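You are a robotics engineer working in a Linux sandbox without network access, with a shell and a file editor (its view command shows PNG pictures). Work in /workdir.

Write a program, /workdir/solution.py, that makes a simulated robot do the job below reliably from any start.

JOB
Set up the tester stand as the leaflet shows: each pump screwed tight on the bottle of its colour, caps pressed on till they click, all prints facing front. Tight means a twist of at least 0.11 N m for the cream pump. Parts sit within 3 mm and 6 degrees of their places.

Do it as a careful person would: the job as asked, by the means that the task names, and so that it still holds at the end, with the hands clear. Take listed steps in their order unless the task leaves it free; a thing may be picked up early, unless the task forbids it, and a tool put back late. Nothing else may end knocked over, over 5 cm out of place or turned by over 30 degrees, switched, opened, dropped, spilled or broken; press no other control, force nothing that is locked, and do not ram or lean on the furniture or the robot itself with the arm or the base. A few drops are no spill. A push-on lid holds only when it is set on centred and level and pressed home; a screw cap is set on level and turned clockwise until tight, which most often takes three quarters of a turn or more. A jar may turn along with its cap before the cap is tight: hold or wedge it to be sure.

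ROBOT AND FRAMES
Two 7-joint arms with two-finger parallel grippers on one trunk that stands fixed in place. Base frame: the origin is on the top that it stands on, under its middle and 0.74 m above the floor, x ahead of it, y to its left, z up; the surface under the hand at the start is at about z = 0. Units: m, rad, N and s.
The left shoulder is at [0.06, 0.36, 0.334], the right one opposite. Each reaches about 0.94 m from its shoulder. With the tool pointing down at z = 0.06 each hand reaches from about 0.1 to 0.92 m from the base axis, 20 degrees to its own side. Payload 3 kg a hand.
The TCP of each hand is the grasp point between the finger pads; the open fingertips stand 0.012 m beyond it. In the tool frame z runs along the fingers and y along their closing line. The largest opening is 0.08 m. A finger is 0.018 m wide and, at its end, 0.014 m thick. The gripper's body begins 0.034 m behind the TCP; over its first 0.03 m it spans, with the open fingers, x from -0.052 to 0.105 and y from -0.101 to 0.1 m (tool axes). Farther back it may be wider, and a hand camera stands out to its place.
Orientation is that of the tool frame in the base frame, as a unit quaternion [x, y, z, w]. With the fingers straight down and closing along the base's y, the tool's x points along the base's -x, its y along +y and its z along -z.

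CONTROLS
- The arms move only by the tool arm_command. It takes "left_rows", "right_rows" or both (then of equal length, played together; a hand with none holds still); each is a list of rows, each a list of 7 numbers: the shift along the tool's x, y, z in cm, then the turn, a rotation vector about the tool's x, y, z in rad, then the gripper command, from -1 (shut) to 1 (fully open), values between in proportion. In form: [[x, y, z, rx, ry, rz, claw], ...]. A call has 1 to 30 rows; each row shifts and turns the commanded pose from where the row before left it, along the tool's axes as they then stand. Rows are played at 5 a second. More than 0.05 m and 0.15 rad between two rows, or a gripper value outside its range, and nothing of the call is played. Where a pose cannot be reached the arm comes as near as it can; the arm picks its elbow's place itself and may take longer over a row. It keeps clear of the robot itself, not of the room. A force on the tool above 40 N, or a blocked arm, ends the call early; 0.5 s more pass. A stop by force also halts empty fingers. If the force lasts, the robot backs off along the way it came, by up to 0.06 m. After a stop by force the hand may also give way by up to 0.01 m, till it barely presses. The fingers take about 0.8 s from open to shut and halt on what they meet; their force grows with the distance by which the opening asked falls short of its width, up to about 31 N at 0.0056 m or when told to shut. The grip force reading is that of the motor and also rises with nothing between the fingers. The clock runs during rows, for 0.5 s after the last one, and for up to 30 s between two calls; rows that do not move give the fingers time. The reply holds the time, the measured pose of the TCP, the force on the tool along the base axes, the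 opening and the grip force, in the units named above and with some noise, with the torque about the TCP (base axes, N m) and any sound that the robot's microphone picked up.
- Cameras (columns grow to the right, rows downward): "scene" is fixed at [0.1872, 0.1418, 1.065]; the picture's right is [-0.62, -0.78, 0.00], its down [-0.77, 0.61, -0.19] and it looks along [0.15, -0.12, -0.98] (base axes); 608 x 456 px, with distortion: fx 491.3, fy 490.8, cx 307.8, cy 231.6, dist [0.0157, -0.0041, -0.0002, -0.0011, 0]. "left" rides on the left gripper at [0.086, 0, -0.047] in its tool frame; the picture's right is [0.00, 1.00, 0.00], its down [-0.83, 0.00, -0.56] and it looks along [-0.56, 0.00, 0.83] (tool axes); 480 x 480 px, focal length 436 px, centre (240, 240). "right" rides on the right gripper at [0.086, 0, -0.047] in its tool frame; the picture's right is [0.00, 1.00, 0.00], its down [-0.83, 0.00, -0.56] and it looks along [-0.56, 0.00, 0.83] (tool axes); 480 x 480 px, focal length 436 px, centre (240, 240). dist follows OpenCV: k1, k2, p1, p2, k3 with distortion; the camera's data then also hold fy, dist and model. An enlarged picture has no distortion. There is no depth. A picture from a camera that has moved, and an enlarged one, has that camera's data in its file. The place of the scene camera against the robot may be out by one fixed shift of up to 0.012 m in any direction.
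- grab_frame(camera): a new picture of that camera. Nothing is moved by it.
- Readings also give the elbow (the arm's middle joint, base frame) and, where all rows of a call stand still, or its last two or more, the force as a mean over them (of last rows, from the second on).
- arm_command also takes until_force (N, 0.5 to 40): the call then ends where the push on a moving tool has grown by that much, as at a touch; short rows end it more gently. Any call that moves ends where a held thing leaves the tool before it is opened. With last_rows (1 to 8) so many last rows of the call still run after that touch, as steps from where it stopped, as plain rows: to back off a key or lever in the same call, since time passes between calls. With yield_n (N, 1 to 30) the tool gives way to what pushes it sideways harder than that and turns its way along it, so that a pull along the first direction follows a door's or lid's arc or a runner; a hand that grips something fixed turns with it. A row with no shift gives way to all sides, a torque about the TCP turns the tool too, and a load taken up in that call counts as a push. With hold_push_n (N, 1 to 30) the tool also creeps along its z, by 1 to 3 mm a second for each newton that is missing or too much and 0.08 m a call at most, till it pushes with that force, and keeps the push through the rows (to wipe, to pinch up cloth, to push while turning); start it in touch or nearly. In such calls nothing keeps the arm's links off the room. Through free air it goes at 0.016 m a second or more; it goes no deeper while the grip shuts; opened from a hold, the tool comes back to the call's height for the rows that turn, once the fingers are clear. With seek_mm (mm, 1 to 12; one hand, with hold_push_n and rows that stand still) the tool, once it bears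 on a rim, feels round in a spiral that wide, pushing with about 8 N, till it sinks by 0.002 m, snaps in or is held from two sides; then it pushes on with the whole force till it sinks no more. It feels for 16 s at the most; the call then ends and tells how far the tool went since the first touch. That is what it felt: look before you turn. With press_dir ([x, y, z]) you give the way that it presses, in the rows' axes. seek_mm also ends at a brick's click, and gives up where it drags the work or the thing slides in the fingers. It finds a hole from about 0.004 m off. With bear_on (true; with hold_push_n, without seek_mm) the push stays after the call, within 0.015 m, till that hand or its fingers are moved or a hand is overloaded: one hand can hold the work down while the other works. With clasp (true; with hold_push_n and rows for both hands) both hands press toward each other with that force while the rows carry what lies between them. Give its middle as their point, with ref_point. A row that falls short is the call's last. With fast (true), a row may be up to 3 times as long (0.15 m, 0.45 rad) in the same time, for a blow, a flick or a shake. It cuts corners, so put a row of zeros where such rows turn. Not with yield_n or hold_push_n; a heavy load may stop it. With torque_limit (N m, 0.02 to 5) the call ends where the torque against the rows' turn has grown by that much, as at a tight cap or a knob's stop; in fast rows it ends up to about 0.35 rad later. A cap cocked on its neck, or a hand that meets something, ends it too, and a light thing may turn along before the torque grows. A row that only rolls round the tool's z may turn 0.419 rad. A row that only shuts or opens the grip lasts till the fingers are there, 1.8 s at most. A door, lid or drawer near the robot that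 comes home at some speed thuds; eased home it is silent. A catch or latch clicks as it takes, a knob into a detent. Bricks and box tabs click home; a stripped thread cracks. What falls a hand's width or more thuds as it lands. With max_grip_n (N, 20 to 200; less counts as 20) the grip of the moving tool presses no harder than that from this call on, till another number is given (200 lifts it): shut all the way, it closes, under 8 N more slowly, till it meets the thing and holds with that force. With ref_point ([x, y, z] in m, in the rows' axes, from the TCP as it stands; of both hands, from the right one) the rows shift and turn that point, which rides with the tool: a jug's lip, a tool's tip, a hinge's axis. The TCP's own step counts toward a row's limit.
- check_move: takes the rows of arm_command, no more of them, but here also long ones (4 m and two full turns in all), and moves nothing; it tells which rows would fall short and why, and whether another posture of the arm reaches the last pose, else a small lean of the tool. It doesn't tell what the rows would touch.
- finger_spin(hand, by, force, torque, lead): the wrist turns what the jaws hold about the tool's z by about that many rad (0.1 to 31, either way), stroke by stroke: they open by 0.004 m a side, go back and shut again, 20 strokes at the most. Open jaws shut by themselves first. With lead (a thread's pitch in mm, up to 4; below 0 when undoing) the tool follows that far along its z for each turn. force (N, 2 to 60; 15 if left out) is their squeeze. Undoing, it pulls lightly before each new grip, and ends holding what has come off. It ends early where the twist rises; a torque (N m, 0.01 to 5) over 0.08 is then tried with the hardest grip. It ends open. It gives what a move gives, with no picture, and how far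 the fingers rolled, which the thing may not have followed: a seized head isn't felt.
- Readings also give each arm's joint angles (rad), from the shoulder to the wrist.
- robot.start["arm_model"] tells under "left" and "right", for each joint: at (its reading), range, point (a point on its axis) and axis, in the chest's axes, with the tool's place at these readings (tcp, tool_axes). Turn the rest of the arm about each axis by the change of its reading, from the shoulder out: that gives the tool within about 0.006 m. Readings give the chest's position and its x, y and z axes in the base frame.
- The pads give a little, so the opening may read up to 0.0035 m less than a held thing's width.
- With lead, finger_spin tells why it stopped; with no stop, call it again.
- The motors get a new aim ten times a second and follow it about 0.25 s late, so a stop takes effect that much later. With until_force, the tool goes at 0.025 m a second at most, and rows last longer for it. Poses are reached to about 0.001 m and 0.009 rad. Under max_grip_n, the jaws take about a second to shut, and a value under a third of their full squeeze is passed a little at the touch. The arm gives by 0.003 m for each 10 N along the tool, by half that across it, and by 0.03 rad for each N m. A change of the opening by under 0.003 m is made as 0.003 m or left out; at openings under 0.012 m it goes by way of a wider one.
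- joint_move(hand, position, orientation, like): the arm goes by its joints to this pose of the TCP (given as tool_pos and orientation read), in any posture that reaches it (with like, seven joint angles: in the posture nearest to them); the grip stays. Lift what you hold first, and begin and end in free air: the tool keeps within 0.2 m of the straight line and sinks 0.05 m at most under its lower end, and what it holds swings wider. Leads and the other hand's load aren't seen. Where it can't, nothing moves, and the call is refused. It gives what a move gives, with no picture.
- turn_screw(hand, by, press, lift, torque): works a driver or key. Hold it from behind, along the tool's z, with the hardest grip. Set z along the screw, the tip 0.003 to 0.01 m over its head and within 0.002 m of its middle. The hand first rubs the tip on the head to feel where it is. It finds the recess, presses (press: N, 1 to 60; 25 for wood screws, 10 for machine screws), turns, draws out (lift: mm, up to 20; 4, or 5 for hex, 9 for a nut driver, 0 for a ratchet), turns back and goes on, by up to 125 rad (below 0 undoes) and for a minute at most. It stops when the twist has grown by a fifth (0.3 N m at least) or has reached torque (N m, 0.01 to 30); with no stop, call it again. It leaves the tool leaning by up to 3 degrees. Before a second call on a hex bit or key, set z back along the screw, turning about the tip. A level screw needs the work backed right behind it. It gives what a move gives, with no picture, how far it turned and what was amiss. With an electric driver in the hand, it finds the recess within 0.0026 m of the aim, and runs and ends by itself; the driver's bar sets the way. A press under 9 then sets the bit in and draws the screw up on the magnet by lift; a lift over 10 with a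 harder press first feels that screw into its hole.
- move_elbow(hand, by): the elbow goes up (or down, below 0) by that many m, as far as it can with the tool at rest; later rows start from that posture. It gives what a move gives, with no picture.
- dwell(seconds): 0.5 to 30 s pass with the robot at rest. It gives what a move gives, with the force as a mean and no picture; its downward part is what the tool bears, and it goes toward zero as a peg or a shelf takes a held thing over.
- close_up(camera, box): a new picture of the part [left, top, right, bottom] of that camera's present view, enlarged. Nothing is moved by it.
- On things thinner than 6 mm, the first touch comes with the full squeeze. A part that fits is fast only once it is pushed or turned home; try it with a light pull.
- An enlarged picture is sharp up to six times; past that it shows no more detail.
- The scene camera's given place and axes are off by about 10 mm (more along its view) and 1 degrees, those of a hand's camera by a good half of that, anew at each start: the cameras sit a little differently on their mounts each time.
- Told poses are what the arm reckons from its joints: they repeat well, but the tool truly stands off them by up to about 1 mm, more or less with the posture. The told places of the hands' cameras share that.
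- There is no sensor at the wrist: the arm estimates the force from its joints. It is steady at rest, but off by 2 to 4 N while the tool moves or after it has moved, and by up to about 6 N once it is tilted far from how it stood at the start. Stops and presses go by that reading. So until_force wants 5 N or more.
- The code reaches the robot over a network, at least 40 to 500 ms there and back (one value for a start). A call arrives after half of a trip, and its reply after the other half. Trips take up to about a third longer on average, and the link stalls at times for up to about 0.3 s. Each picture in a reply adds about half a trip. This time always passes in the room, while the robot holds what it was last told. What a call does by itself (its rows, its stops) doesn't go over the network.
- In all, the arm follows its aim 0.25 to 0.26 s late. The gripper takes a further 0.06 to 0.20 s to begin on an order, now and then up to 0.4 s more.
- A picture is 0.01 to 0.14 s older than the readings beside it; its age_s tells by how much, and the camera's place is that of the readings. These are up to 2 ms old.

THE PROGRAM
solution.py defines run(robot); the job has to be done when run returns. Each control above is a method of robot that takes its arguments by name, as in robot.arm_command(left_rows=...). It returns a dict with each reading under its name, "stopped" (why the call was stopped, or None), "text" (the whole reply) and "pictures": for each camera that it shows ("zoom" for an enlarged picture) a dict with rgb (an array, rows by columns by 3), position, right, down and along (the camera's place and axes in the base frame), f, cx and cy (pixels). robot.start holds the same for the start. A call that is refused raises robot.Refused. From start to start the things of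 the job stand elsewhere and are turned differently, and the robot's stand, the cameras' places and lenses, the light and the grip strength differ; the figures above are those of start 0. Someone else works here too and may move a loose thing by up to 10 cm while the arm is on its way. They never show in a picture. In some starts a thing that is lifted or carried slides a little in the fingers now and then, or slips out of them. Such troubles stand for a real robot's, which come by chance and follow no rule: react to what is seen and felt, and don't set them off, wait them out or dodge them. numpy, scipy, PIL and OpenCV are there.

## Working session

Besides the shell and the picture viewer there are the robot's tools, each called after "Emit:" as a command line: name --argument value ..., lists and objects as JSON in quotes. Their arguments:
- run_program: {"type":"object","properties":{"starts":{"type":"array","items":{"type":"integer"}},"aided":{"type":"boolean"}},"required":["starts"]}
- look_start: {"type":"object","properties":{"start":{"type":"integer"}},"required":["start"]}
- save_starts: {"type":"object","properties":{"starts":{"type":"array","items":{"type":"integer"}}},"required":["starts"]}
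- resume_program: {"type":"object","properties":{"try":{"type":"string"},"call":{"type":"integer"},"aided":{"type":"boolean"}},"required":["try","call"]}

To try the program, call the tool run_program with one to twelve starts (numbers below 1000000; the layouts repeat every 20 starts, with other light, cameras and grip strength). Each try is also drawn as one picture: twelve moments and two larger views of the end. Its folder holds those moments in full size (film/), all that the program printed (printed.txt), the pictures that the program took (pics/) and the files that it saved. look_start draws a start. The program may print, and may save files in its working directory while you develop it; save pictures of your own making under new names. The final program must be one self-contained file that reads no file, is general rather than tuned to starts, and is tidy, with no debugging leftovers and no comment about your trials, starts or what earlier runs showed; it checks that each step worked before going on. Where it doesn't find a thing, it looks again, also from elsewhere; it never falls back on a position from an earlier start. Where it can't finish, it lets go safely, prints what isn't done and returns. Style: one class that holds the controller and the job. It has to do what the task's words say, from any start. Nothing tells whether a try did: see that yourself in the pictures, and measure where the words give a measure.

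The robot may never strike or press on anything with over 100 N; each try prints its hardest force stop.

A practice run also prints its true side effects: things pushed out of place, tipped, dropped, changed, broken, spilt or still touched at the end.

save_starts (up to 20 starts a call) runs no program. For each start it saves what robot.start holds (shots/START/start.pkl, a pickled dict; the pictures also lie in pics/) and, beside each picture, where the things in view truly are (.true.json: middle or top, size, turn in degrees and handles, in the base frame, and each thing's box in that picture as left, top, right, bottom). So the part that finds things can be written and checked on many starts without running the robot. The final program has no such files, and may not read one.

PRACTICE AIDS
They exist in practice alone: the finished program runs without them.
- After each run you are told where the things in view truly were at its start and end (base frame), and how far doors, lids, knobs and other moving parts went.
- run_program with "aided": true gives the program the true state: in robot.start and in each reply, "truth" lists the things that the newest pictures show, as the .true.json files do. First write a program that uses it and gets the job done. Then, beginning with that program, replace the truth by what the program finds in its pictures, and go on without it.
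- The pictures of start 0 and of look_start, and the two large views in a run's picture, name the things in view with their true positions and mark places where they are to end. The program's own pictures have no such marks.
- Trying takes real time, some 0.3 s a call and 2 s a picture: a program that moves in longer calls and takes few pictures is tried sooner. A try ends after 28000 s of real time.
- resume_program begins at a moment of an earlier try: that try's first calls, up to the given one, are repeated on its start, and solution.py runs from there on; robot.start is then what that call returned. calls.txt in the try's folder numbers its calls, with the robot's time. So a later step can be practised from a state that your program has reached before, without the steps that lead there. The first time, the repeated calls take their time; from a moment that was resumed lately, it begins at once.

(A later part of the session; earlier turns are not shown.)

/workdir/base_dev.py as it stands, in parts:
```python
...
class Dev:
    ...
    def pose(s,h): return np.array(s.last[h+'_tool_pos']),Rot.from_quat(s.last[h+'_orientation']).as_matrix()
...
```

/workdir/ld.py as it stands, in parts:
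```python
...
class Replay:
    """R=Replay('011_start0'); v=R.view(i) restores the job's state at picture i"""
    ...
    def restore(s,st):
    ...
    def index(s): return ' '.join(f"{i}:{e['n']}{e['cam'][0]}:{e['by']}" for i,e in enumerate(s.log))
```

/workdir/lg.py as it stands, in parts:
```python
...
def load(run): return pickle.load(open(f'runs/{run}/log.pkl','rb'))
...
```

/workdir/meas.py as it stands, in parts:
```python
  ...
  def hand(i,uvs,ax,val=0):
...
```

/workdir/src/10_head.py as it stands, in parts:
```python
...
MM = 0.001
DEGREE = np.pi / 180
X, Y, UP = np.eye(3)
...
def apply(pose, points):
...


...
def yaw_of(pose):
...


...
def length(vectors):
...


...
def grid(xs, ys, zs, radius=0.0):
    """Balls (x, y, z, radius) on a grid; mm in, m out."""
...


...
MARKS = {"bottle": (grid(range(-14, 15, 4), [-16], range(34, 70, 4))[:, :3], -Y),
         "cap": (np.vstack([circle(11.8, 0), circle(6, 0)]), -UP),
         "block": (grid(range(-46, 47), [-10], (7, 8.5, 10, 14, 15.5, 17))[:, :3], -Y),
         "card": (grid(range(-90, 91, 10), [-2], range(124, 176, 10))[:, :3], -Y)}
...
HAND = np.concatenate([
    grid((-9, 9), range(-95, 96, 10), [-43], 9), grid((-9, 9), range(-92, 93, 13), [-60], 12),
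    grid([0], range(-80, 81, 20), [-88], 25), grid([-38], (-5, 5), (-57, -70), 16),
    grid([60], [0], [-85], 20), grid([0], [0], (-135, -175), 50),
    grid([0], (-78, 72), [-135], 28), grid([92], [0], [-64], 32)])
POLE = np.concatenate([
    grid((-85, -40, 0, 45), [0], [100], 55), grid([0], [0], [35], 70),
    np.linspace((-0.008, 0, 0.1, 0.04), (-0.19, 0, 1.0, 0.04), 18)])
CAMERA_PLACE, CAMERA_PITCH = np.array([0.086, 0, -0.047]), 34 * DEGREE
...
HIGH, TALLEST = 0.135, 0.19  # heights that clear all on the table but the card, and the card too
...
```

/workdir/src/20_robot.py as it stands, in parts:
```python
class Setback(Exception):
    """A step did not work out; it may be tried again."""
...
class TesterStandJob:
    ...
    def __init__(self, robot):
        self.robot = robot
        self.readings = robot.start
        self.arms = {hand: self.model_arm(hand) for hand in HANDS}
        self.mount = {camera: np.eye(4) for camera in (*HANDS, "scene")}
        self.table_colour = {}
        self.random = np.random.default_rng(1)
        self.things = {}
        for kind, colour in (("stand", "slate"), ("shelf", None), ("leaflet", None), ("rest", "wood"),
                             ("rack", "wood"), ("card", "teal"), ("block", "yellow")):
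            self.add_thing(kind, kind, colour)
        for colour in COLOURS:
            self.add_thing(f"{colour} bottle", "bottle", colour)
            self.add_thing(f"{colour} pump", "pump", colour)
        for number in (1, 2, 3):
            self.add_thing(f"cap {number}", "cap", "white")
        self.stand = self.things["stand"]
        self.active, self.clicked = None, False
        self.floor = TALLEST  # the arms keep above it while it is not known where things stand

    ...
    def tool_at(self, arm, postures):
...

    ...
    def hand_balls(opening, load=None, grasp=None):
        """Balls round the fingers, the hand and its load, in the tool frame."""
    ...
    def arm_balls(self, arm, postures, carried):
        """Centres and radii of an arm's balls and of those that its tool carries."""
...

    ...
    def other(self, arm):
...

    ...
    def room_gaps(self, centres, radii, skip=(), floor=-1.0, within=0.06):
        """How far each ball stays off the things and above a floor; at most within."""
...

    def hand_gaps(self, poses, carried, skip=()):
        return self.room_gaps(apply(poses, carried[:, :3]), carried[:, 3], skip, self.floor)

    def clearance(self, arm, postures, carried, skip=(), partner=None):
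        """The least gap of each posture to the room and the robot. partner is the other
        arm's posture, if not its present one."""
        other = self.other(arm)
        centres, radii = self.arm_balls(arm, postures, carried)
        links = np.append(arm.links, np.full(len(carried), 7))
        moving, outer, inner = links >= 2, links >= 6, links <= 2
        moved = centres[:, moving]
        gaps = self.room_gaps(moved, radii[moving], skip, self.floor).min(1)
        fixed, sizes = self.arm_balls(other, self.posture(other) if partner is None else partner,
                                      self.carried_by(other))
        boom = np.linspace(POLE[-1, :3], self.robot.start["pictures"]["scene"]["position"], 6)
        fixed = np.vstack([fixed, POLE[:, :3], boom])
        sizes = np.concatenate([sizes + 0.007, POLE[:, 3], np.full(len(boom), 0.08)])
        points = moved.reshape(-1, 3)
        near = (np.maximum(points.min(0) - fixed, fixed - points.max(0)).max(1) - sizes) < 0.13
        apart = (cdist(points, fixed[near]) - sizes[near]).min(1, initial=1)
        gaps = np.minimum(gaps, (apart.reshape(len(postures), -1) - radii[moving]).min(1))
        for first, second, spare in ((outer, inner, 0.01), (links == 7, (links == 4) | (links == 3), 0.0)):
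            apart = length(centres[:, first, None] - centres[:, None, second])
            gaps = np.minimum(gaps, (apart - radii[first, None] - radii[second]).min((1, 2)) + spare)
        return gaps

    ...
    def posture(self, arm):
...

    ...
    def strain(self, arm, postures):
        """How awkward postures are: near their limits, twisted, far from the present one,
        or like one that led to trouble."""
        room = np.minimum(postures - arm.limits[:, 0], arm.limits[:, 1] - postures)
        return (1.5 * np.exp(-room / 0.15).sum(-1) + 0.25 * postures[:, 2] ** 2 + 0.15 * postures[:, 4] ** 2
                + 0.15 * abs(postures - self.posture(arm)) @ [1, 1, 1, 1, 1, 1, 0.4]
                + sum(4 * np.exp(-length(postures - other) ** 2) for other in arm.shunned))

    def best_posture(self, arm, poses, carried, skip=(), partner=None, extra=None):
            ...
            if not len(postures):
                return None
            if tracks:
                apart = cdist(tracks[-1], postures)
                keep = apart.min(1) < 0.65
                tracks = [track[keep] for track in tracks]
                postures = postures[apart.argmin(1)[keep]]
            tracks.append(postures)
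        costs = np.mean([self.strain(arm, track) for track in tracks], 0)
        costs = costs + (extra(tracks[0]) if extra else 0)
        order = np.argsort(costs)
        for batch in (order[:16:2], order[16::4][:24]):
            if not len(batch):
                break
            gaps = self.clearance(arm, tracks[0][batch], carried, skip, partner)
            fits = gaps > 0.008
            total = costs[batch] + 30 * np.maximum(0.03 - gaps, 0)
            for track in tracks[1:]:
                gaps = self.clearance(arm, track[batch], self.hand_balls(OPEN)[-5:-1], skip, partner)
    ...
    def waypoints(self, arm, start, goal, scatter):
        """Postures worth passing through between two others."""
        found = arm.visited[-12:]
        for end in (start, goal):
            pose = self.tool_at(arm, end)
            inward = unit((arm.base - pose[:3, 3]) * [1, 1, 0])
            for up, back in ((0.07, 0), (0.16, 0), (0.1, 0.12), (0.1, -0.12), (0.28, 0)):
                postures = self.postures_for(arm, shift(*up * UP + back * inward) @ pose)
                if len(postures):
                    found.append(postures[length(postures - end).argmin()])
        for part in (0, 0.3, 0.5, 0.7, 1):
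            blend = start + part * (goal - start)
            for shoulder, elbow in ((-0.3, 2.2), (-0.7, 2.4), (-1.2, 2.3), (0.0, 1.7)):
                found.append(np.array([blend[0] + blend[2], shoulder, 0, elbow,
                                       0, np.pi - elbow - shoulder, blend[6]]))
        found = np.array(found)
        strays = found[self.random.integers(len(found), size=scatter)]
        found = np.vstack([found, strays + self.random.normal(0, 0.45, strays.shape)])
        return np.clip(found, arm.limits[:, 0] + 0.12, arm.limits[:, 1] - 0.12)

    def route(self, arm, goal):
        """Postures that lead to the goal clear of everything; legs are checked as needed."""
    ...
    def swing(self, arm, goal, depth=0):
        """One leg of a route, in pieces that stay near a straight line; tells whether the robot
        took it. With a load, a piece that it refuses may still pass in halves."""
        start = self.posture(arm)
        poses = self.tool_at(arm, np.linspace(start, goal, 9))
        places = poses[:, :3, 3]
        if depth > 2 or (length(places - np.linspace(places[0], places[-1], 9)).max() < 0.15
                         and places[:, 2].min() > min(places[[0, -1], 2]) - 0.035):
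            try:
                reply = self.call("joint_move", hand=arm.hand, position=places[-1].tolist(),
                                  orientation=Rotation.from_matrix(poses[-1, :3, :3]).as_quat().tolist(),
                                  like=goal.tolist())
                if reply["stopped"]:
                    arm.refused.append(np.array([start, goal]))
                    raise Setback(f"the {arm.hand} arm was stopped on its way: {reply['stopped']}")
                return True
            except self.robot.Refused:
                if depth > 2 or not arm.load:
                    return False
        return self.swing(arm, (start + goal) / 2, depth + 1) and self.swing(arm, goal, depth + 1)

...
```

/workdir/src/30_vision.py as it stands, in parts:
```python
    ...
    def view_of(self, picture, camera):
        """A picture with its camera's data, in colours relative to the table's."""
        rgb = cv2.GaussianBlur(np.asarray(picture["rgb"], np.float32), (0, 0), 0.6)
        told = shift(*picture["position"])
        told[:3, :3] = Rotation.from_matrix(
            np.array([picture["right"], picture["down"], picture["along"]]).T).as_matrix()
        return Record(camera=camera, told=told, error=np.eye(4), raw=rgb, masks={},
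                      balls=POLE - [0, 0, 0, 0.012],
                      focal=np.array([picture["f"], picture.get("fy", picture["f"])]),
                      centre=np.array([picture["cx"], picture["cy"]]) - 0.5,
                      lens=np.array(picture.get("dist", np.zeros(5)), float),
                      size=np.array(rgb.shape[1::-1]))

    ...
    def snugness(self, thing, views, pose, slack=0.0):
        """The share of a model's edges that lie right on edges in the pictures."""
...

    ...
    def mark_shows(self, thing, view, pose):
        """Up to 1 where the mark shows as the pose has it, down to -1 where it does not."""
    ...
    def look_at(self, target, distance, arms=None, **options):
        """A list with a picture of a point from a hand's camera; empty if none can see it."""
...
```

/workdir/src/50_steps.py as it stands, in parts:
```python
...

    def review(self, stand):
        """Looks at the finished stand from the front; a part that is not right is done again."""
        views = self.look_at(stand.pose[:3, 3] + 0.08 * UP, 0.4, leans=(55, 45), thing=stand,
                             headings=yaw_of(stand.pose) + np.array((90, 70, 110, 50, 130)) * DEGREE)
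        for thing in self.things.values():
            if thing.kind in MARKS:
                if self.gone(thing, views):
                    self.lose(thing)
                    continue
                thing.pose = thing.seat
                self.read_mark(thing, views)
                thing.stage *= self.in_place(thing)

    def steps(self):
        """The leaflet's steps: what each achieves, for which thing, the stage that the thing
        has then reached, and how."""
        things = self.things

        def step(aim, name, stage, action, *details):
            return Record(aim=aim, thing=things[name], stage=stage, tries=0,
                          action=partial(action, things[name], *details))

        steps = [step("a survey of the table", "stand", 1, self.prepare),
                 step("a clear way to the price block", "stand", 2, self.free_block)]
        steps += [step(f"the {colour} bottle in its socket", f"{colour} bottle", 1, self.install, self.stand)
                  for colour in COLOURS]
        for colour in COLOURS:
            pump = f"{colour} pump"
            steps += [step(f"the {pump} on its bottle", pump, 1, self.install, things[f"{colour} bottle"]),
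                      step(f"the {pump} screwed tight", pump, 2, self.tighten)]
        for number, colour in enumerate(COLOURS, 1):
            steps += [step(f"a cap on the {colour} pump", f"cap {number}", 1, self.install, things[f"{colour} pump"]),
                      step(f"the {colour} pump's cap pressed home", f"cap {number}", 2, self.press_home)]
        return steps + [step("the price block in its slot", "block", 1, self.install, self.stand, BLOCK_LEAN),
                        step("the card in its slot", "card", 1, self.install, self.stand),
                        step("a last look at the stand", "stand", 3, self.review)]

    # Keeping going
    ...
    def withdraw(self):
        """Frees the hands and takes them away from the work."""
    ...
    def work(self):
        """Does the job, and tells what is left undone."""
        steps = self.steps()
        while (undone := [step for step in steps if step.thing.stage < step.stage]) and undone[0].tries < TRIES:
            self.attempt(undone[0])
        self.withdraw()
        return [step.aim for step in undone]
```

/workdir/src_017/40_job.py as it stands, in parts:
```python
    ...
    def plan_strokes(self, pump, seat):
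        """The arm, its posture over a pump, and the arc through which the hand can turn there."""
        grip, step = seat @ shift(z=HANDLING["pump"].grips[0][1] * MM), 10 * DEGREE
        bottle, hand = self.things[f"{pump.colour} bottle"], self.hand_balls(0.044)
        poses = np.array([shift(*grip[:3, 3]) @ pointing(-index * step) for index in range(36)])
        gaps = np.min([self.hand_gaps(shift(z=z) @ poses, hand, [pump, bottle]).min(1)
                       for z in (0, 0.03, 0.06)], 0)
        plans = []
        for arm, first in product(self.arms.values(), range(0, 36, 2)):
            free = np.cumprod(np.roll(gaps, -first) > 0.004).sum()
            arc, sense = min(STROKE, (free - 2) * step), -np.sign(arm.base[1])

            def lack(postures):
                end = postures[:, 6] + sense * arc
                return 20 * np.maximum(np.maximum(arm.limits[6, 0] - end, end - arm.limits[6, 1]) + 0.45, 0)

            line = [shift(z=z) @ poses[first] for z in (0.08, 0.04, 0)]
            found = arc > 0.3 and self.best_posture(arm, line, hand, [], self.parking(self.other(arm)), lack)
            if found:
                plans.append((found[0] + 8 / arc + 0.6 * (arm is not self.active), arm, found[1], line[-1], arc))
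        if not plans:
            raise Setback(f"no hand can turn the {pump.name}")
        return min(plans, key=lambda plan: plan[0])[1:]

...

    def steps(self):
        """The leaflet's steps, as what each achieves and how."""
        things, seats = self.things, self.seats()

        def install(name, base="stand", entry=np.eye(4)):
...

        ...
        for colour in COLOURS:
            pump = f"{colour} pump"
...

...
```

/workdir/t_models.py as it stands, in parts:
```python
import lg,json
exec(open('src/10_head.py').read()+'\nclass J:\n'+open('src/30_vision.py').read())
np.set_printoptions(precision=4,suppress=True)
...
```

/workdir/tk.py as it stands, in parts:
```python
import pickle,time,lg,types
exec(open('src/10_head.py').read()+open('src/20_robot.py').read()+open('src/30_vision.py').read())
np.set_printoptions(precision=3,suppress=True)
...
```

View /workdir/pics/a.png

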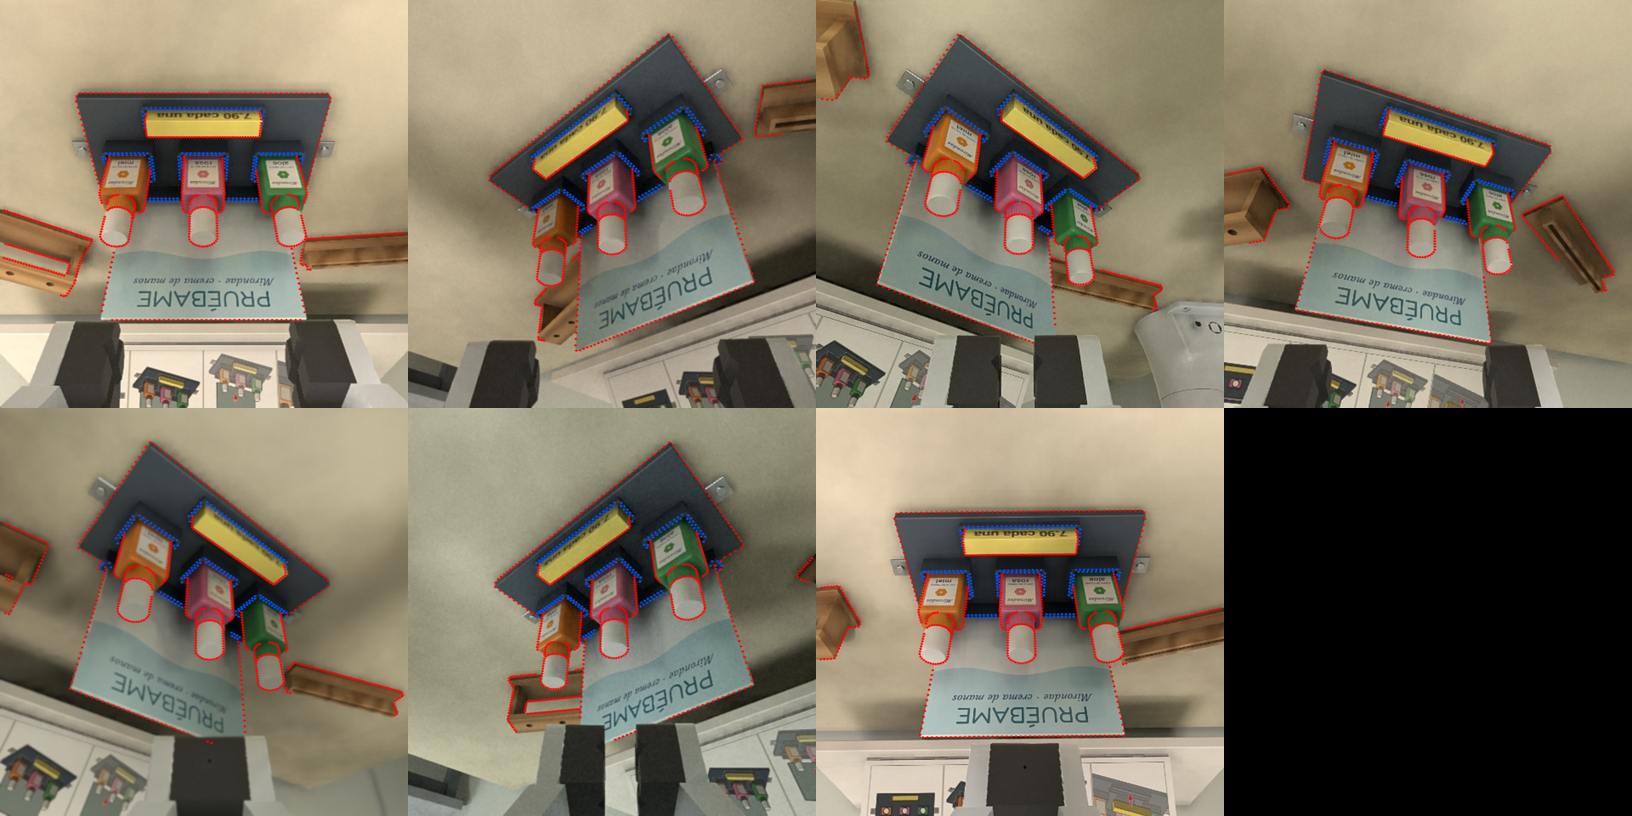

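```bash
cd /workdir && cat > ed.py <<'EOF'
def sub(name, old, new, count=1):
    p='/workdir/src/'+name; s=open(p).read()
    assert s.count(old)==count, (name, s.count(old), old[:60]); open(p,'w').write(s.replace(old,new))
def between(name, a, b, new):
    p='/workdir/src/'+name; s=open(p).read(); i=s.index(a); k=s.index(b,i) if b else len(s)
    open(p,'w').write(s[:i]+new+s[k:])
H,R,V,J,S='10_head.py','20_robot.py','30_vision.py','40_job.py','50_steps.py'
EOF
python - <<'EOF'
from ed import *
sub(H,"""    grid((-85, -40, 0, 45), [0], [100], 55), grid([0], [0], [35], 70),
""","""    grid((-90, -55, -20, 15, 47), [0], [105], 37), grid([0], [0], (20, 55), 57),
""")
sub(V,"balls=POLE - [0, 0, 0, 0.012],","balls=POLE,")
sub(R,"""        self.mount = {""","""        self.fixtures = np.vstack([POLE] + [np.column_stack([arm.centres, arm.radii + 0.022])[arm.links == 0]
                                            for arm in self.arms.values()])
        self.mount = {""")
between(R,"    def hand_gaps(","    def clearance(",'''    def hand_gaps(self, poses, carried, skip=()):
        """The least gap of the hand in each pose to the room and to the robot's fixed parts."""
        centres = apply(poses, carried[:, :3])
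        apart = (cdist(centres.reshape(-1, 3), self.fixtures[:, :3]) - self.fixtures[:, 3]).min(1)
        return np.minimum(self.room_gaps(centres, carried[:, 3], skip, self.floor),
                          apart.reshape(len(poses), -1) - carried[:, 3]).min(1)

''')
sub(S,"[pump, bottle]).min(1)\n                       for z in (0, 0.03, 0.06)], 0)","[pump, bottle]) for z in (0, 0.03, 0.06)], 0)")
sub(R,"""        costs = np.mean([self.strain(arm, track) for track in tracks], 0)
        costs = costs + (extra(tracks[0]) if extra else 0)
""","""        costs = np.mean([self.strain(arm, track) for track in tracks], 0) + (extra(tracks[0]) if extra else 0)
        costs += 4 * np.maximum(length(np.diff(tracks, axis=0)) - 0.2, 0).sum(0)
""")
between(S,"    def review(","    def steps(",'''    def review(self):
        """Looks at the finished stand from the front; names the parts that do not look right."""
        views = self.look_at(self.stand.pose[:3, 3] + 0.08 * UP, 0.4, leans=(55, 45), thing=self.stand,
                             headings=yaw_of(self.stand.pose) + np.array((90, 70, 110, 50, 130)) * DEGREE)
        return [f"the {thing.name} as the leaflet shows it" for thing in self.things.values() for view in views
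                if thing.kind in MARKS and (self.snugness(thing, views, thing.seat, MM) < 0.4
                                            or self.mark_shows(thing, view, thing.seat) < -0.35)]

''')
sub(S,""",
                        step("a last look at the stand", "stand", 3, self.review)]""","]")
sub(S,"""        self.withdraw()
        return [step.aim for step in undone]
""","""        faults = [step.aim for step in undone]
        with suppress(Setback, self.robot.Refused):
            faults = faults or self.review()
        self.withdraw()
        return faults
""")
EOF
sed -n '/^54[0-6] /p;/^55[0-9] /p' runs/019_start39/moves.txt | cut -c1-150; sed -n '/^\[5[2-9][0-9] /p;/^\[6[0-7][0-9] /p' runs/019_start39/notes.txt | cut -c1-190 | head -50
```

```text
540 1230s p98 l arm_c press_home<attempt<attempt<work<run<<module>< [0.3604, -0.0854, 0.1538] F [-2.0, 0.2, 14.5] w 0.0  
541 1231s p98 l arm_c press_home<attempt<attempt<work<run<<module>< [0.3599, -0.0854, 0.1532] F [-2.4, 2.0, 14.6] w 0.0  snap
542 1233s p98 l arm_c glide<press_home<attempt<attempt<work<run<<mo [0.3601, -0.0837, 0.2286] F [0.2, -1.4, 2.5] w 0.0  
543 1241s p98 l joint swing<travel<take_turn<take<take<fetch<instal [0.3594, -0.0841, 0.2983] F [-0.2, -1.6, 1.7] w 0.0  
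544 1244s p98 l joint swing<travel<take_turn<take<take<fetch<instal [0.2021, -0.0334, 0.2607] F [-0.4, -1.8, 1.4] w 0.0  
545 1246s p98 l joint swing<travel<take_turn<take<take<fetch<instal [0.1615, 0.0796, 0.3207] F [0.0, -1.9, 2.7] w 0.0  
546 1248s p98 l joint swing<travel<take_turn<take<take<fetch<instal [0.1611, 0.079, 0.4413] F [-0.1, -1.2, 1.5] w 0.0  
550 1279s p98 l joint swing<travel<take_turn<take<take<fetch<instal [0.2018, -0.0327, 0.491] F [1.1, -2.3, 0.7] w 0.0  
551 1282s p98 l joint swing<swing<travel<take_turn<take<take<fetch< [0.454, 0.3847, 0.2284] F [0.6, -2.8, 3.2] w 0.0  
552 1284s p98 l joint swing<swing<travel<take_turn<take<take<fetch< [0.0489, 0.7449, 0.4134] F [0.5, -0.9, 0.7] w 0.0  
553 1288s p98 r joint swing<swing<travel<take_turn<take<take<fetch< [0.4715, -0.5269, 0.2988] F [0.4, -0.3, -2.2] w 0.0429  
554 1291s p98 r joint swing<swing<travel<take_turn<take<take<fetch< [0.3606, 0.0001, 0.1884] F [0.5, 0.1, -0.8] w 0.0429  
555 1294s p98 r joint swing<travel<take_turn<take<take<fetch<instal [0.1624, 0.0793, 0.1611] F [0.9, -1.4, 0.4] w 0.0429  
556 1296s p98 r arm_c set_fingers<take<take<fetch<install<attempt<a [0.1625, 0.0792, 0.1611] F [0.9, -1.4, 0.4] w 0.0429  
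558 1299s p99 r arm_c glide<take<take<fetch<install<attempt<attempt [0.1618, 0.0799, 0.0509] F [0.7, 0.2, 0.6] w 0.0429  
[526 1210s p98] done a cap on the orange pump left err [-0.1  1.4  0.3] tilt 0.0/0 
[541 1230s p98] heard snap
[542 1233s p98] done the orange pump's cap pressed home left err [-0.1  1.4 -1.5] tilt 0.0/0 
[542 1233s p98]    take block left up [-0. -0.  1.] grasp [-42.   0.  26.] [-0.  0. -1.] cost 2.8 top 0.135 votes [  0.8   0.  -10.8 -10. ]
[543 1241s p98] REFUSED joint_move it found no way there; nothing moved
[544 1244s p98] REFUSED joint_move it found no way there; nothing moved
[545 1246s p98] REFUSED joint_move it found no way there; nothing moved
[546 1248s p98] REFUSED joint_move it found no way there; nothing moved
[546 1248s p98] SETBACK the left arm's moves are refused
[546 1248s p98]    take block left up [-0. -0.  1.] grasp [-42.   0.  26.] [ 0.  0. -1.] cost 2.9 top 0.170 votes [  0.8   0.  -10.8 -10. ]
[546 1248s p98] REFUSED joint_move it found no way there; nothing moved
[547 1261s p98] REFUSED joint_move it found no way there; nothing moved
[548 1263s p98] REFUSED joint_move it found no way there; nothing moved
[549 1265s p98] REFUSED joint_move it found no way there; nothing moved
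[549 1265s p98] SETBACK the left arm's moves are refused
[549 1265s p98]    take block right up [-0. -0.  1.] grasp [-42.   0.  26.] [-0.  0. -1.] cost 2.9 top 0.135 votes [  0.8   0.  -10.8 -10. ]
[573 1326s p102]    load 101 block SLID [-0.4 -0.1 -2. ] [-0.   8.8 -0.2] err [ 0.2  0.3 -0.5] yaw -0.4 tilt 21.8/22 base [-0.3  0.2]
[574 1328s p102] SETBACK the block cannot be set in as it lies in the fingers
[574 1328s p102] SETBACK the block cannot be set in as it lies in the fingers
[574 1328s p102]    set_down block [ 0.1491  0.1201 -0.    ] [ 0. -0.  1.]
[592 1366s p106]    locate block ('up [-0.  0.  1.] merit 0.84', 'err [-0.4  0.7 -0. ] yaw 0.2 tilt 0.0/0')
[594 1372s p107]    take block right up [-0.  0.  1.] grasp [-42.   0.  26.] [-0.  0. -1.] cost 2.6 top 0.135 votes [ 1.  0. -1.  0.]
[612 1407s p110]    load 109 block  [ 0.   0.1 -0. ] [ 0. -0.  0.] err [-0.3 -0.4  0.1] yaw -0.0 tilt 20.1/20 base [-0.3  0.1]
[614 1411s p111]    load 110 block  [-0.  -0.2  0.1] [-0. -0.  0.] err [ 0.4 -0.2 -0.1] yaw -0.3 tilt 20.1/20 base [-0.1 -0.2]
[624 1425s p113] done the price block in its slot right err [0.1 0.5 0. ] yaw -0.1 tilt 0.0/0 
[626 1428s p114]    take card right up [-0.  0.  1.] grasp [  0.   0. 170.] [-0.  0. -1.] cost 0.7 top 0.127 votes [ 1.2 -0.3]
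[643 1460s p118]    load 117 card SLID [-0.2 -0.2 -0.5] [-0.3 -0.3 -0.1] err [ 0.8 -0.3 -1.1] yaw 0.4 tilt 0.3/0 base [-0.5  0.8]
[646 1464s p120]    load 119 card SLID [0.5 0.2 0.6] [ 0.4  0.2 -0.1] err [ 0.2  0.8 -0. ] yaw -0.1 tilt 0.2/0 base [-0.5  0.4]
[656 1480s p122] done the card in its slot left err [0.1 0.2 0. ] yaw -0.1 tilt 0.0/0 
[660 1492s p123] done a last look at the stand left  ['cap 1', 'cap 2', 'cap 3']
[664 1497s p125]    locate cap 1 False
[664 1497s p125]    locate cap 2 False
[664 1497s p125]    locate cap 3 False
[669 1512s p126]    locate cap 1 False
[669 1512s p126]    locate cap 2 False
[669 1512s p126]    locate cap 3 False
```

```bash
cd /workdir && cat > t37.py <<'EOF'
from ld import *
def gaps(j,arm,Q):
    car=j.hand_balls(0.08); cen,rad=j.arm_balls(arm,Q,car); links=np.append(arm.links,np.full(len(car),7))
    def g(A,B,rb): 
        d=length(cen[:,A,None]-B)-rad[A,None]-rb; return d.min((1,2))
    o=j.other(arm); oc,orad=j.arm_balls(o,j.posture(o),car)
    own=(length(cen[:,links>=5,None]-cen[:,None,links<=2])-rad[links>=5,None]-rad[links<=2]).min((1,2))
    own2=(length(cen[:,links==7,None]-cen[:,None,(links==3)|(links==4)|(links==5)])-rad[links==7,None]-rad[(links==3)|(links==4)|(links==5)]).min((1,2))
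    return np.array([g(links>=2,POLE[:,:3],POLE[:,3]),g(links>=2,oc,orad),own,own2])
ok=[]
for run in sorted(glob.glob('runs/019_*')):
    R=Replay(run[5:]); j=R.j; seen=set()
    for c in R.d['calls']:
        if c['control']!='joint_move': continue
        j.readings=c['reply']; arm=j.arms[c['hand']]; like=np.array(c['k']['like']); Q=np.linspace(c['before'],like,9); G=gaps(j,arm,Q)
        if c['by']=='REFUSED':
            k=tuple(like.round(1))
            if k in seen: continue
            seen.add(k); T=j.tool_at(arm,Q); P=T[:,:3,3]
            print(run[9:],c['n'],c['hand'][0],like.round(1),P[-1].round(2),'end',G[:,-1].round(3),'min',G.min(1).round(3),f'sink {min(P[[0,-1],2])-P[:,2].min():.3f} off {length(P-np.linspace(P[0],P[-1],9)).max():.2f} load',c['state']['arms'][c['hand']][0], f'tilt {np.degrees(np.arccos(-T[:,2,2]))[[0,4,8]].round()}')
        else: ok.append(np.r_[G[:,-1],G.min(1)])
print(np.percentile(ok,[0,0.5,2,10],axis=0).round(3))
EOF
OMP_NUM_THREADS=1 timeout 500 python t37.py
```

```text
start21 150 r [ 0.8 -0.3  0.   2.2  0.   1.2 -0.9] [ 0.38 -0.02  0.41] end [ 0.228  0.082  0.17  -0.002] min [ 0.128  0.03   0.125 -0.002] sink 0.029 off 0.10 load green bottle tilt [ 0. 16.  0.]
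start21 522 r [ 0.9 -0.  -1.1  2.5  0.3  1.2 -2.2] [ 0.41 -0.39  0.17] end [0.268 0.294 0.15  0.013] min [0.227 0.19  0.15  0.013] sink 0.020 off 0.06 load cap 2 tilt [ 0. 24. 33.]
start29 43 l [ 1.3 -1.2  0.   2.3  0.   2.   1.4] [0.1  0.24 0.57] end [0.182 0.291 0.155 0.013] min [0.028 0.26  0.155 0.005] sink 0.000 off 0.10 load None tilt [16.  7.  0.]
start29 43 l [ 1.2 -1.2  0.2  2.2  0.7  2.3  0.1] [-0.1   0.27  0.61] end [0.169 0.389 0.176 0.013] min [0.053 0.33  0.176 0.005] sink 0.000 off 0.06 load None tilt [16. 18. 24.]
start29 124 r [ 1.  -1.6  0.4  2.7  0.3  1.2  1.6] [ 0.05 -0.12  0.53] end [0.055 0.304 0.104 0.013] min [0.039 0.173 0.104 0.013] sink 0.000 off 0.07 load None tilt [ 0. 22. 43.]
start29 532 r [-0.2 -0.3  0.9  2.8 -2.1 -0.3  0.5] [ 0.25 -0.11  0.16] end [0.151 0.332 0.03  0.013] min [0.151 0.332 0.01  0.013] sink 0.000 off 0.08 load block tilt [43. 38. 20.]
start29 644 l [-2.  -1.2  0.   2.3  0.   2.  -2.9] [0.01 0.48 0.57] end [0.102 0.171 0.163 0.013] min [0.086 0.171 0.083 0.013] sink 0.000 off 0.04 load None tilt [1. 1. 0.]
start30 103 l [-0.4 -0.3 -0.1  2.6 -1.3  0.5 -1.8] [0.47 0.63 0.33] end [0.219 0.395 0.095 0.013] min [0.219 0.395 0.036 0.013] sink 0.000 off 0.07 load green bottle tilt [15. 35. 46.]
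start30 103 l [-0.5 -0.2 -0.2  2.7 -1.9  0.  -2.1] [0.44 0.54 0.21] end [0.248 0.418 0.076 0.013] min [0.248 0.418 0.036 0.013] sink 0.000 off 0.02 load green bottle tilt [15. 22. 35.]
start30 137 l [-0.8 -0.  -0.7  2.3  0.1  0.4 -3. ] [0.08 0.95 0.33] end [0.262 0.426 0.165 0.013] min [ 0.258  0.423 -0.004  0.013] sink 0.000 off 0.14 load pink bottle tilt [ 0. 38. 29.]
start30 137 l [-0.1 -0.2 -1.   2.6  1.3 -0.1 -3.1] [0.23 0.83 0.24] end [0.26  0.433 0.162 0.013] min [ 0.26   0.433 -0.004  0.013] sink 0.000 off 0.04 load pink bottle tilt [ 0. 25. 38.]
start30 171 l [-0.  -0.4 -0.1  2.7 -1.4  0.1 -2. ] [0.53 0.32 0.32] end [0.227 0.395 0.081 0.013] min [0.211 0.395 0.053 0.013] sink 0.000 off 0.05 load orange bottle tilt [28. 43. 46.]
start31 510 l [-1.1  0.4 -0.1  2.2  0.   0.4 -3.5] [0.28 0.91 0.13] end [0.301 0.478 0.17  0.007] min [0.278 0.465 0.048 0.007] sink 0.007 off 0.09 load block tilt [ 0. 26. 11.]
start31 510 l [-1.7  0.3  0.6  2.5  1.3 -0.  -2.8] [0.2  0.85 0.11] end [0.293 0.476 0.176 0.013] min [0.278 0.465 0.048 0.013] sink 0.007 off 0.03 load block tilt [ 0. 17. 26.]
start31 515 l [-0.7 -0.6  1.3  2.7 -2.3 -0.4 -1.6] [0.3  0.16 0.16] end [0.066 0.232 0.053 0.013] min [0.066 0.232 0.053 0.013] sink 0.000 off 0.12 load block tilt [45. 40. 20.]
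start31 515 l [-0.8 -0.3  0.9  2.6 -1.7 -0.2 -2.1] [0.49 0.18 0.26] end [0.167 0.306 0.074 0.013] min [0.167 0.306 0.074 0.013] sink 0.000 off 0.03 load block tilt [45. 45. 40.]
start36 456 r [-0.2 -0.3 -0.   2.9 -0.   0.5  0.1] [ 0.39 -0.43  0.16] end [0.239 0.392 0.079 0.013] min [0.21  0.342 0.022 0.013] sink 0.002 off 0.11 load cap 3 tilt [15. 16.  0.]
start36 456 r [ 0.  -0.   0.2  2.9  1.4  0.1  0.1] [ 0.41 -0.37  0.11] end [0.261 0.377 0.115 0.013] min [0.21  0.342 0.022 0.013] sink 0.002 off 0.03 load cap 3 tilt [15.  9. 16.]
start36 501 l [-1.6 -0.6  0.   2.4  0.   1.3  0. ] [0.05 0.74 0.41] end [0.161 0.181 0.156 0.013] min [0.161 0.181 0.156 0.007] sink 0.000 off 0.11 load None tilt [19. 14.  0.]
start39 543 l [-0.9  1.2  1.8  2.9 -1.3  1.2  0.8] [0.16 0.08 0.16] end [ 0.062  0.209 -0.037  0.013] min [ 0.061  0.114 -0.037  0.013] sink 0.016 off 0.09 load None tilt [ 0. 19.  0.]
start39 546 l [-0.9  1.2  1.9  2.9 -1.2  1.3 -2.4] [0.16 0.08 0.2 ] end [ 0.067  0.197 -0.022  0.013] min [ 0.067  0.162 -0.022 -0.005] sink 0.000 off 0.03 load None tilt [0. 2. 0.]
[[ 0.009  0.001 -0.036 -0.005  0.006  0.001 -0.036 -0.005]
 [ 0.018  0.025  0.017 -0.005  0.014  0.02   0.005 -0.005]
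 [ 0.035  0.032  0.044 -0.005  0.025  0.028  0.035 -0.005]
 [ 0.111  0.055  0.105  0.     0.069  0.04   0.076 -0.005]]
```

```bash
cd /workdir && python - <<'EOF'
from ed import *
sub(R,"moving, outer, inner = links >= 2, links >= 6, links <= 2","moving, outer, inner = links >= 2, links >= 5, links <= 2")
sub(R,'''        """How awkward postures are: near their limits, twisted, far from the present one,
        or like one that led to trouble."""''','''        """How awkward postures are: near their limits, twisted, leaning far back, far from the
        present one, or like one that led to trouble."""''')
sub(R,"""                + 0.15 * abs(postures - self.posture(arm))""","""                + 5 * np.maximum(-1.15 - postures[:, 1], 0) + 0.15 * abs(postures - self.posture(arm))""")
sub(R,'''        """Postures worth passing through between two others."""''','''        """Postures worth passing through between two others. The scattered ones do not lean far
        back, as the robot then picks another place for the elbow."""''')
sub(R,"""        strays = found[self.random.integers(len(found), size=scatter)]
        found = np.vstack([found, strays + self.random.normal(0, 0.45, strays.shape)])
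        return np.clip(found, arm.limits[:, 0] + 0.12, arm.limits[:, 1] - 0.12)
""","""        strays = found[self.random.integers(len(found), size=scatter)] + self.random.normal(0, 0.45, (scatter, 7))
        strays[:, 1] = np.clip(strays[:, 1], -0.85, 1.1)
        return np.clip(np.vstack([found, strays]), arm.limits[:, 0] + 0.12, arm.limits[:, 1] - 0.12)
""")
sub(R,'''tells whether the robot
        took it. With a load,''','''tells whether the robot
        took it as asked. With a load,''')
sub(R,"""                    raise Setback(f"the {arm.hand} arm was stopped on its way: {reply['stopped']}")
                return True
""","""                    raise Setback(f"the {arm.hand} arm was stopped on its way: {reply['stopped']}")
                asked, reached = self.arm_balls(arm, np.array([goal, self.posture(arm)]), HAND)[0]
                return length(asked - reached).max() < 0.05
""")
EOF
cat > t38.py <<'EOF'
from ld import *
n=0
for run in sys.argv[1:]:
    R=Replay(run); j=R.j; cs=[c for c in R.d['calls'] if c['by']!='REFUSED']; i=0
    while i<len(cs):
        c=cs[i]; k=i
        if c['control']!='joint_move': i+=1; continue
        while k+1<len(cs) and cs[k+1]['control']=='joint_move' and cs[k+1]['hand']==c['hand'] and cs[k+1]['p']==c['p']: k+=1
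        legs=sum(not x['by'].startswith('swing<swing') for x in cs[i:k+1])+sum(x['by'].startswith('swing<swing') for x in cs[i:k+1])/2
        if legs>1.2 and c['p']<len(R.log):
            st=R.log[c['p']]['state']; R.restore(st); arm=j.arms[c['hand']]
            if any(t.pose is None for t in j.things.values()) and j.stand.stage: i=k+1; continue
            j.floor=0 if j.stand.stage else TALLEST
            j.readings=dict(c['reply']); j.readings[arm.hand+'_joint angles']=c['before']; arm.visited=[]; goal=np.array(cs[k]['k']['like']); t=time.time()
            try: r=j.route(arm,goal); Z=j.tool_at(arm,np.array(r))[:,2,3].max(); res=f'{len(r)} zmax {Z:.2f} len {length(np.diff([c["before"],*r],axis=0)).sum():.1f}'
            except NoWay: res='NOWAY'
            if res=='NOWAY' or time.time()-t>0.5 or len(r)>2: print(run[9:],c['n'],arm.hand[0],arm.load and arm.load.name,'was',legs,'now',res,f'{time.time()-t:.1f}s',j.tool_at(arm,c['before'])[:3,3].round(2),j.tool_at(arm,goal)[:3,3].round(2))
            n+=1
        i=k+1
print(n)
EOF
(OMP_NUM_THREADS=1 timeout 500 python t38.py 019_start{29,33,21,14} > o1.txt &  OMP_NUM_THREADS=1 timeout 500 python t38.py 019_start{30,31,36,39} > o2.txt; wait); cat o1.txt o2.txt
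```

```text
29 39 l None was 3.0 now 4 zmax 0.92 len 4.8 0.6s [0.04 0.22 0.35] [-0.13  0.08  0.35]
29 43 l None was 5.0 now 3 zmax 0.87 len 5.0 1.1s [-0.13  0.09  0.35] [ 0.12 -0.11  0.35]
29 93 r None was 2.5 now 3 zmax 0.34 len 4.9 1.0s [0.18 0.11 0.19] [0.07 0.13 0.21]
29 125 r None was 3.0 now NOWAY 3.7s [ 0.26 -0.04  0.21] [-0.15  0.14  0.19]
29 129 r None was 4.0 now NOWAY 4.0s [-0.15  0.14  0.19] [ 0.05 -0.74  0.41]
29 134 l None was 3.0 now 2 zmax 0.67 len 3.9 1.1s [0.22 0.36 0.55] [-0.12  0.14  0.21]
29 146 l pink bottle was 4.0 now 3 zmax 0.61 len 3.9 1.9s [-0.11  0.14  0.21] [ 0.32 -0.1   0.21]
29 163 l None was 2.0 now 2 zmax 0.41 len 4.9 0.7s [ 0.12 -0.03  0.21] [ 0.08 -0.09  0.21]
29 531 r block was 2.5 now 2 zmax 0.28 len 6.4 1.2s [ 0.51 -0.59  0.16] [ 0.25 -0.11  0.16]
33 57 l None was 3.0 now 3 zmax 0.97 len 5.9 0.9s [ 0.34 -0.24  0.28] [0.06 0.52 0.55]
33 77 l None was 3.0 now 3 zmax 0.63 len 4.3 1.1s [0.06 0.52 0.55] [0.14 0.16 0.35]
33 81 l None was 3.0 now 2 zmax 1.01 len 4.7 0.6s [0.13 0.16 0.35] [0.06 0.52 0.55]
33 95 l None was 3.0 now 3 zmax 0.77 len 4.8 2.2s [0.06 0.52 0.55] [ 0.16 -0.1   0.21]
33 133 l None was 2.0 now 2 zmax 0.27 len 5.1 1.7s [ 0.13 -0.01  0.19] [0.08 0.08 0.13]
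33 180 l None was 2.0 now 2 zmax 0.68 len 4.6 1.9s [ 0.12 -0.04  0.19] [0.08 0.08 0.13]
33 194 l None was 2.0 now 1 zmax 0.13 len 1.0 1.6s [0.08 0.07 0.11] [0.08 0.08 0.13]
33 228 l None was 2.0 now 3 zmax 0.42 len 7.2 0.3s [ 0.1  -0.04  0.19] [ 0.11 -0.01  0.19]
21 17 l None was 4.0 now 2 zmax 0.55 len 4.6 2.1s [ 0.34 -0.27  0.28] [0.06 0.52 0.55]
21 42 r None was 2.0 now 3 zmax 0.48 len 2.9 0.1s [0.25 0.22 0.35] [ 0.21 -0.05  0.35]
21 177 r pink bottle was 3.0 now 2 zmax 0.75 len 4.5 0.5s [0.22 0.17 0.13] [ 0.36 -0.2   0.21]
21 237 l None was 4.0 now 3 zmax 0.78 len 6.2 1.7s [0.06 0.52 0.55] [ 0.37 -0.02  0.35]
21 255 l None was 4.0 now NOWAY 5.6s [ 0.37 -0.02  0.35] [0.06 0.52 0.55]
21 260 r None was 4.0 now 3 zmax 0.48 len 4.6 0.5s [ 0.36 -0.12  0.24] [ 0.36 -0.11  0.19]
21 405 l None was 4.0 now 4 zmax 0.41 len 6.9 1.0s [0.06 0.52 0.55] [ 0.36 -0.28  0.19]
21 455 l None was 2.0 now 2 zmax 0.55 len 4.5 3.6s [ 0.36 -0.29  0.19] [0.06 0.52 0.55]
21 522 r cap 2 was 3.5 now 3 zmax 0.37 len 3.6 0.2s [ 0.27 -0.62  0.15] [ 0.36 -0.2   0.21]
21 642 r block was 2.5 now 2 zmax 0.71 len 7.0 5.0s [ 0.45 -0.62  0.16] [ 0.3  -0.16  0.16]
21 661 r None was 2.0 now 2 zmax 0.72 len 5.6 0.7s [ 0.3  -0.16  0.16] [0.56 0.   0.39]
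21 680 l None was 2.0 now 2 zmax 0.54 len 5.4 0.8s [0.06 0.52 0.55] [ 0.56 -0.09  0.34]
21 697 l None was 2.0 now 2 zmax 0.33 len 4.5 0.6s [ 0.56 -0.09  0.34] [ 0.22 -0.08  0.33]
14 220 l None was 2.0 now 2 zmax 0.28 len 6.7 1.9s [0.05 0.74 0.41] [0.29 0.1  0.28]
14 233 l None was 2.0 now 2 zmax 0.41 len 5.8 2.4s [0.29 0.1  0.28] [0.05 0.74 0.41]
60
30 88 l None was 2.0 now 2 zmax 0.41 len 10.0 0.5s [0.35 0.46 0.19] [0.28 0.42 0.13]
30 138 l pink bottle was 3.0 now 3 zmax 0.56 len 9.2 0.5s [0.21 0.51 0.13] [0.36 0.1  0.21]
30 158 l None was 2.0 now NOWAY 7.1s [0.36 0.36 0.21] [0.31 0.36 0.13]
30 171 l orange bottle was 3.5 now NOWAY 1.9s [0.31 0.36 0.13] [0.36 0.01 0.21]
31 511 l block was 4.0 now NOWAY 5.0s [0.12 0.61 0.1 ] [0.3  0.16 0.16]
36 2 r None was 3.0 now 3 zmax 0.63 len 3.0 0.6s [ 0.45 -0.4   0.32] [ 0.06 -0.52  0.55]
36 293 r None was 3.0 now 3 zmax 0.55 len 4.3 0.9s [ 0.36 -0.19  0.24] [ 0.06 -0.52  0.55]
36 296 l None was 3.0 now 3 zmax 0.43 len 3.3 1.0s [ 0.31 -0.07  0.32] [ 0.36 -0.19  0.19]
36 425 r None was 3.5 now 2 zmax 0.30 len 3.9 1.7s [ 0.36 -0.1   0.23] [ 0.2  -0.32  0.07]
36 444 r None was 2.0 now 3 zmax 0.41 len 9.6 2.0s [ 0.2  -0.32  0.07] [ 0.2  -0.32  0.07]
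36 457 r cap 3 was 2.5 now 2 zmax 0.28 len 4.4 0.6s [ 0.2  -0.32  0.07] [ 0.36 -0.19  0.21]
36 478 r None was 3.0 now 3 zmax 0.65 len 4.8 1.1s [ 0.36 -0.18  0.21] [ 0.06 -0.52  0.55]
36 481 l None was 2.0 now 2 zmax 0.40 len 3.8 0.9s [ 0.31 -0.07  0.3 ] [ 0.36 -0.19  0.23]
36 518 r block was 3.0 now 3 zmax 0.26 len 2.3 0.1s [0.09 0.16 0.1 ] [ 0.3  -0.06  0.16]
39 94 r None was 2.0 now 3 zmax 0.35 len 7.5 0.3s [0.25 0.23 0.25] [0.25 0.23 0.24]
68
```

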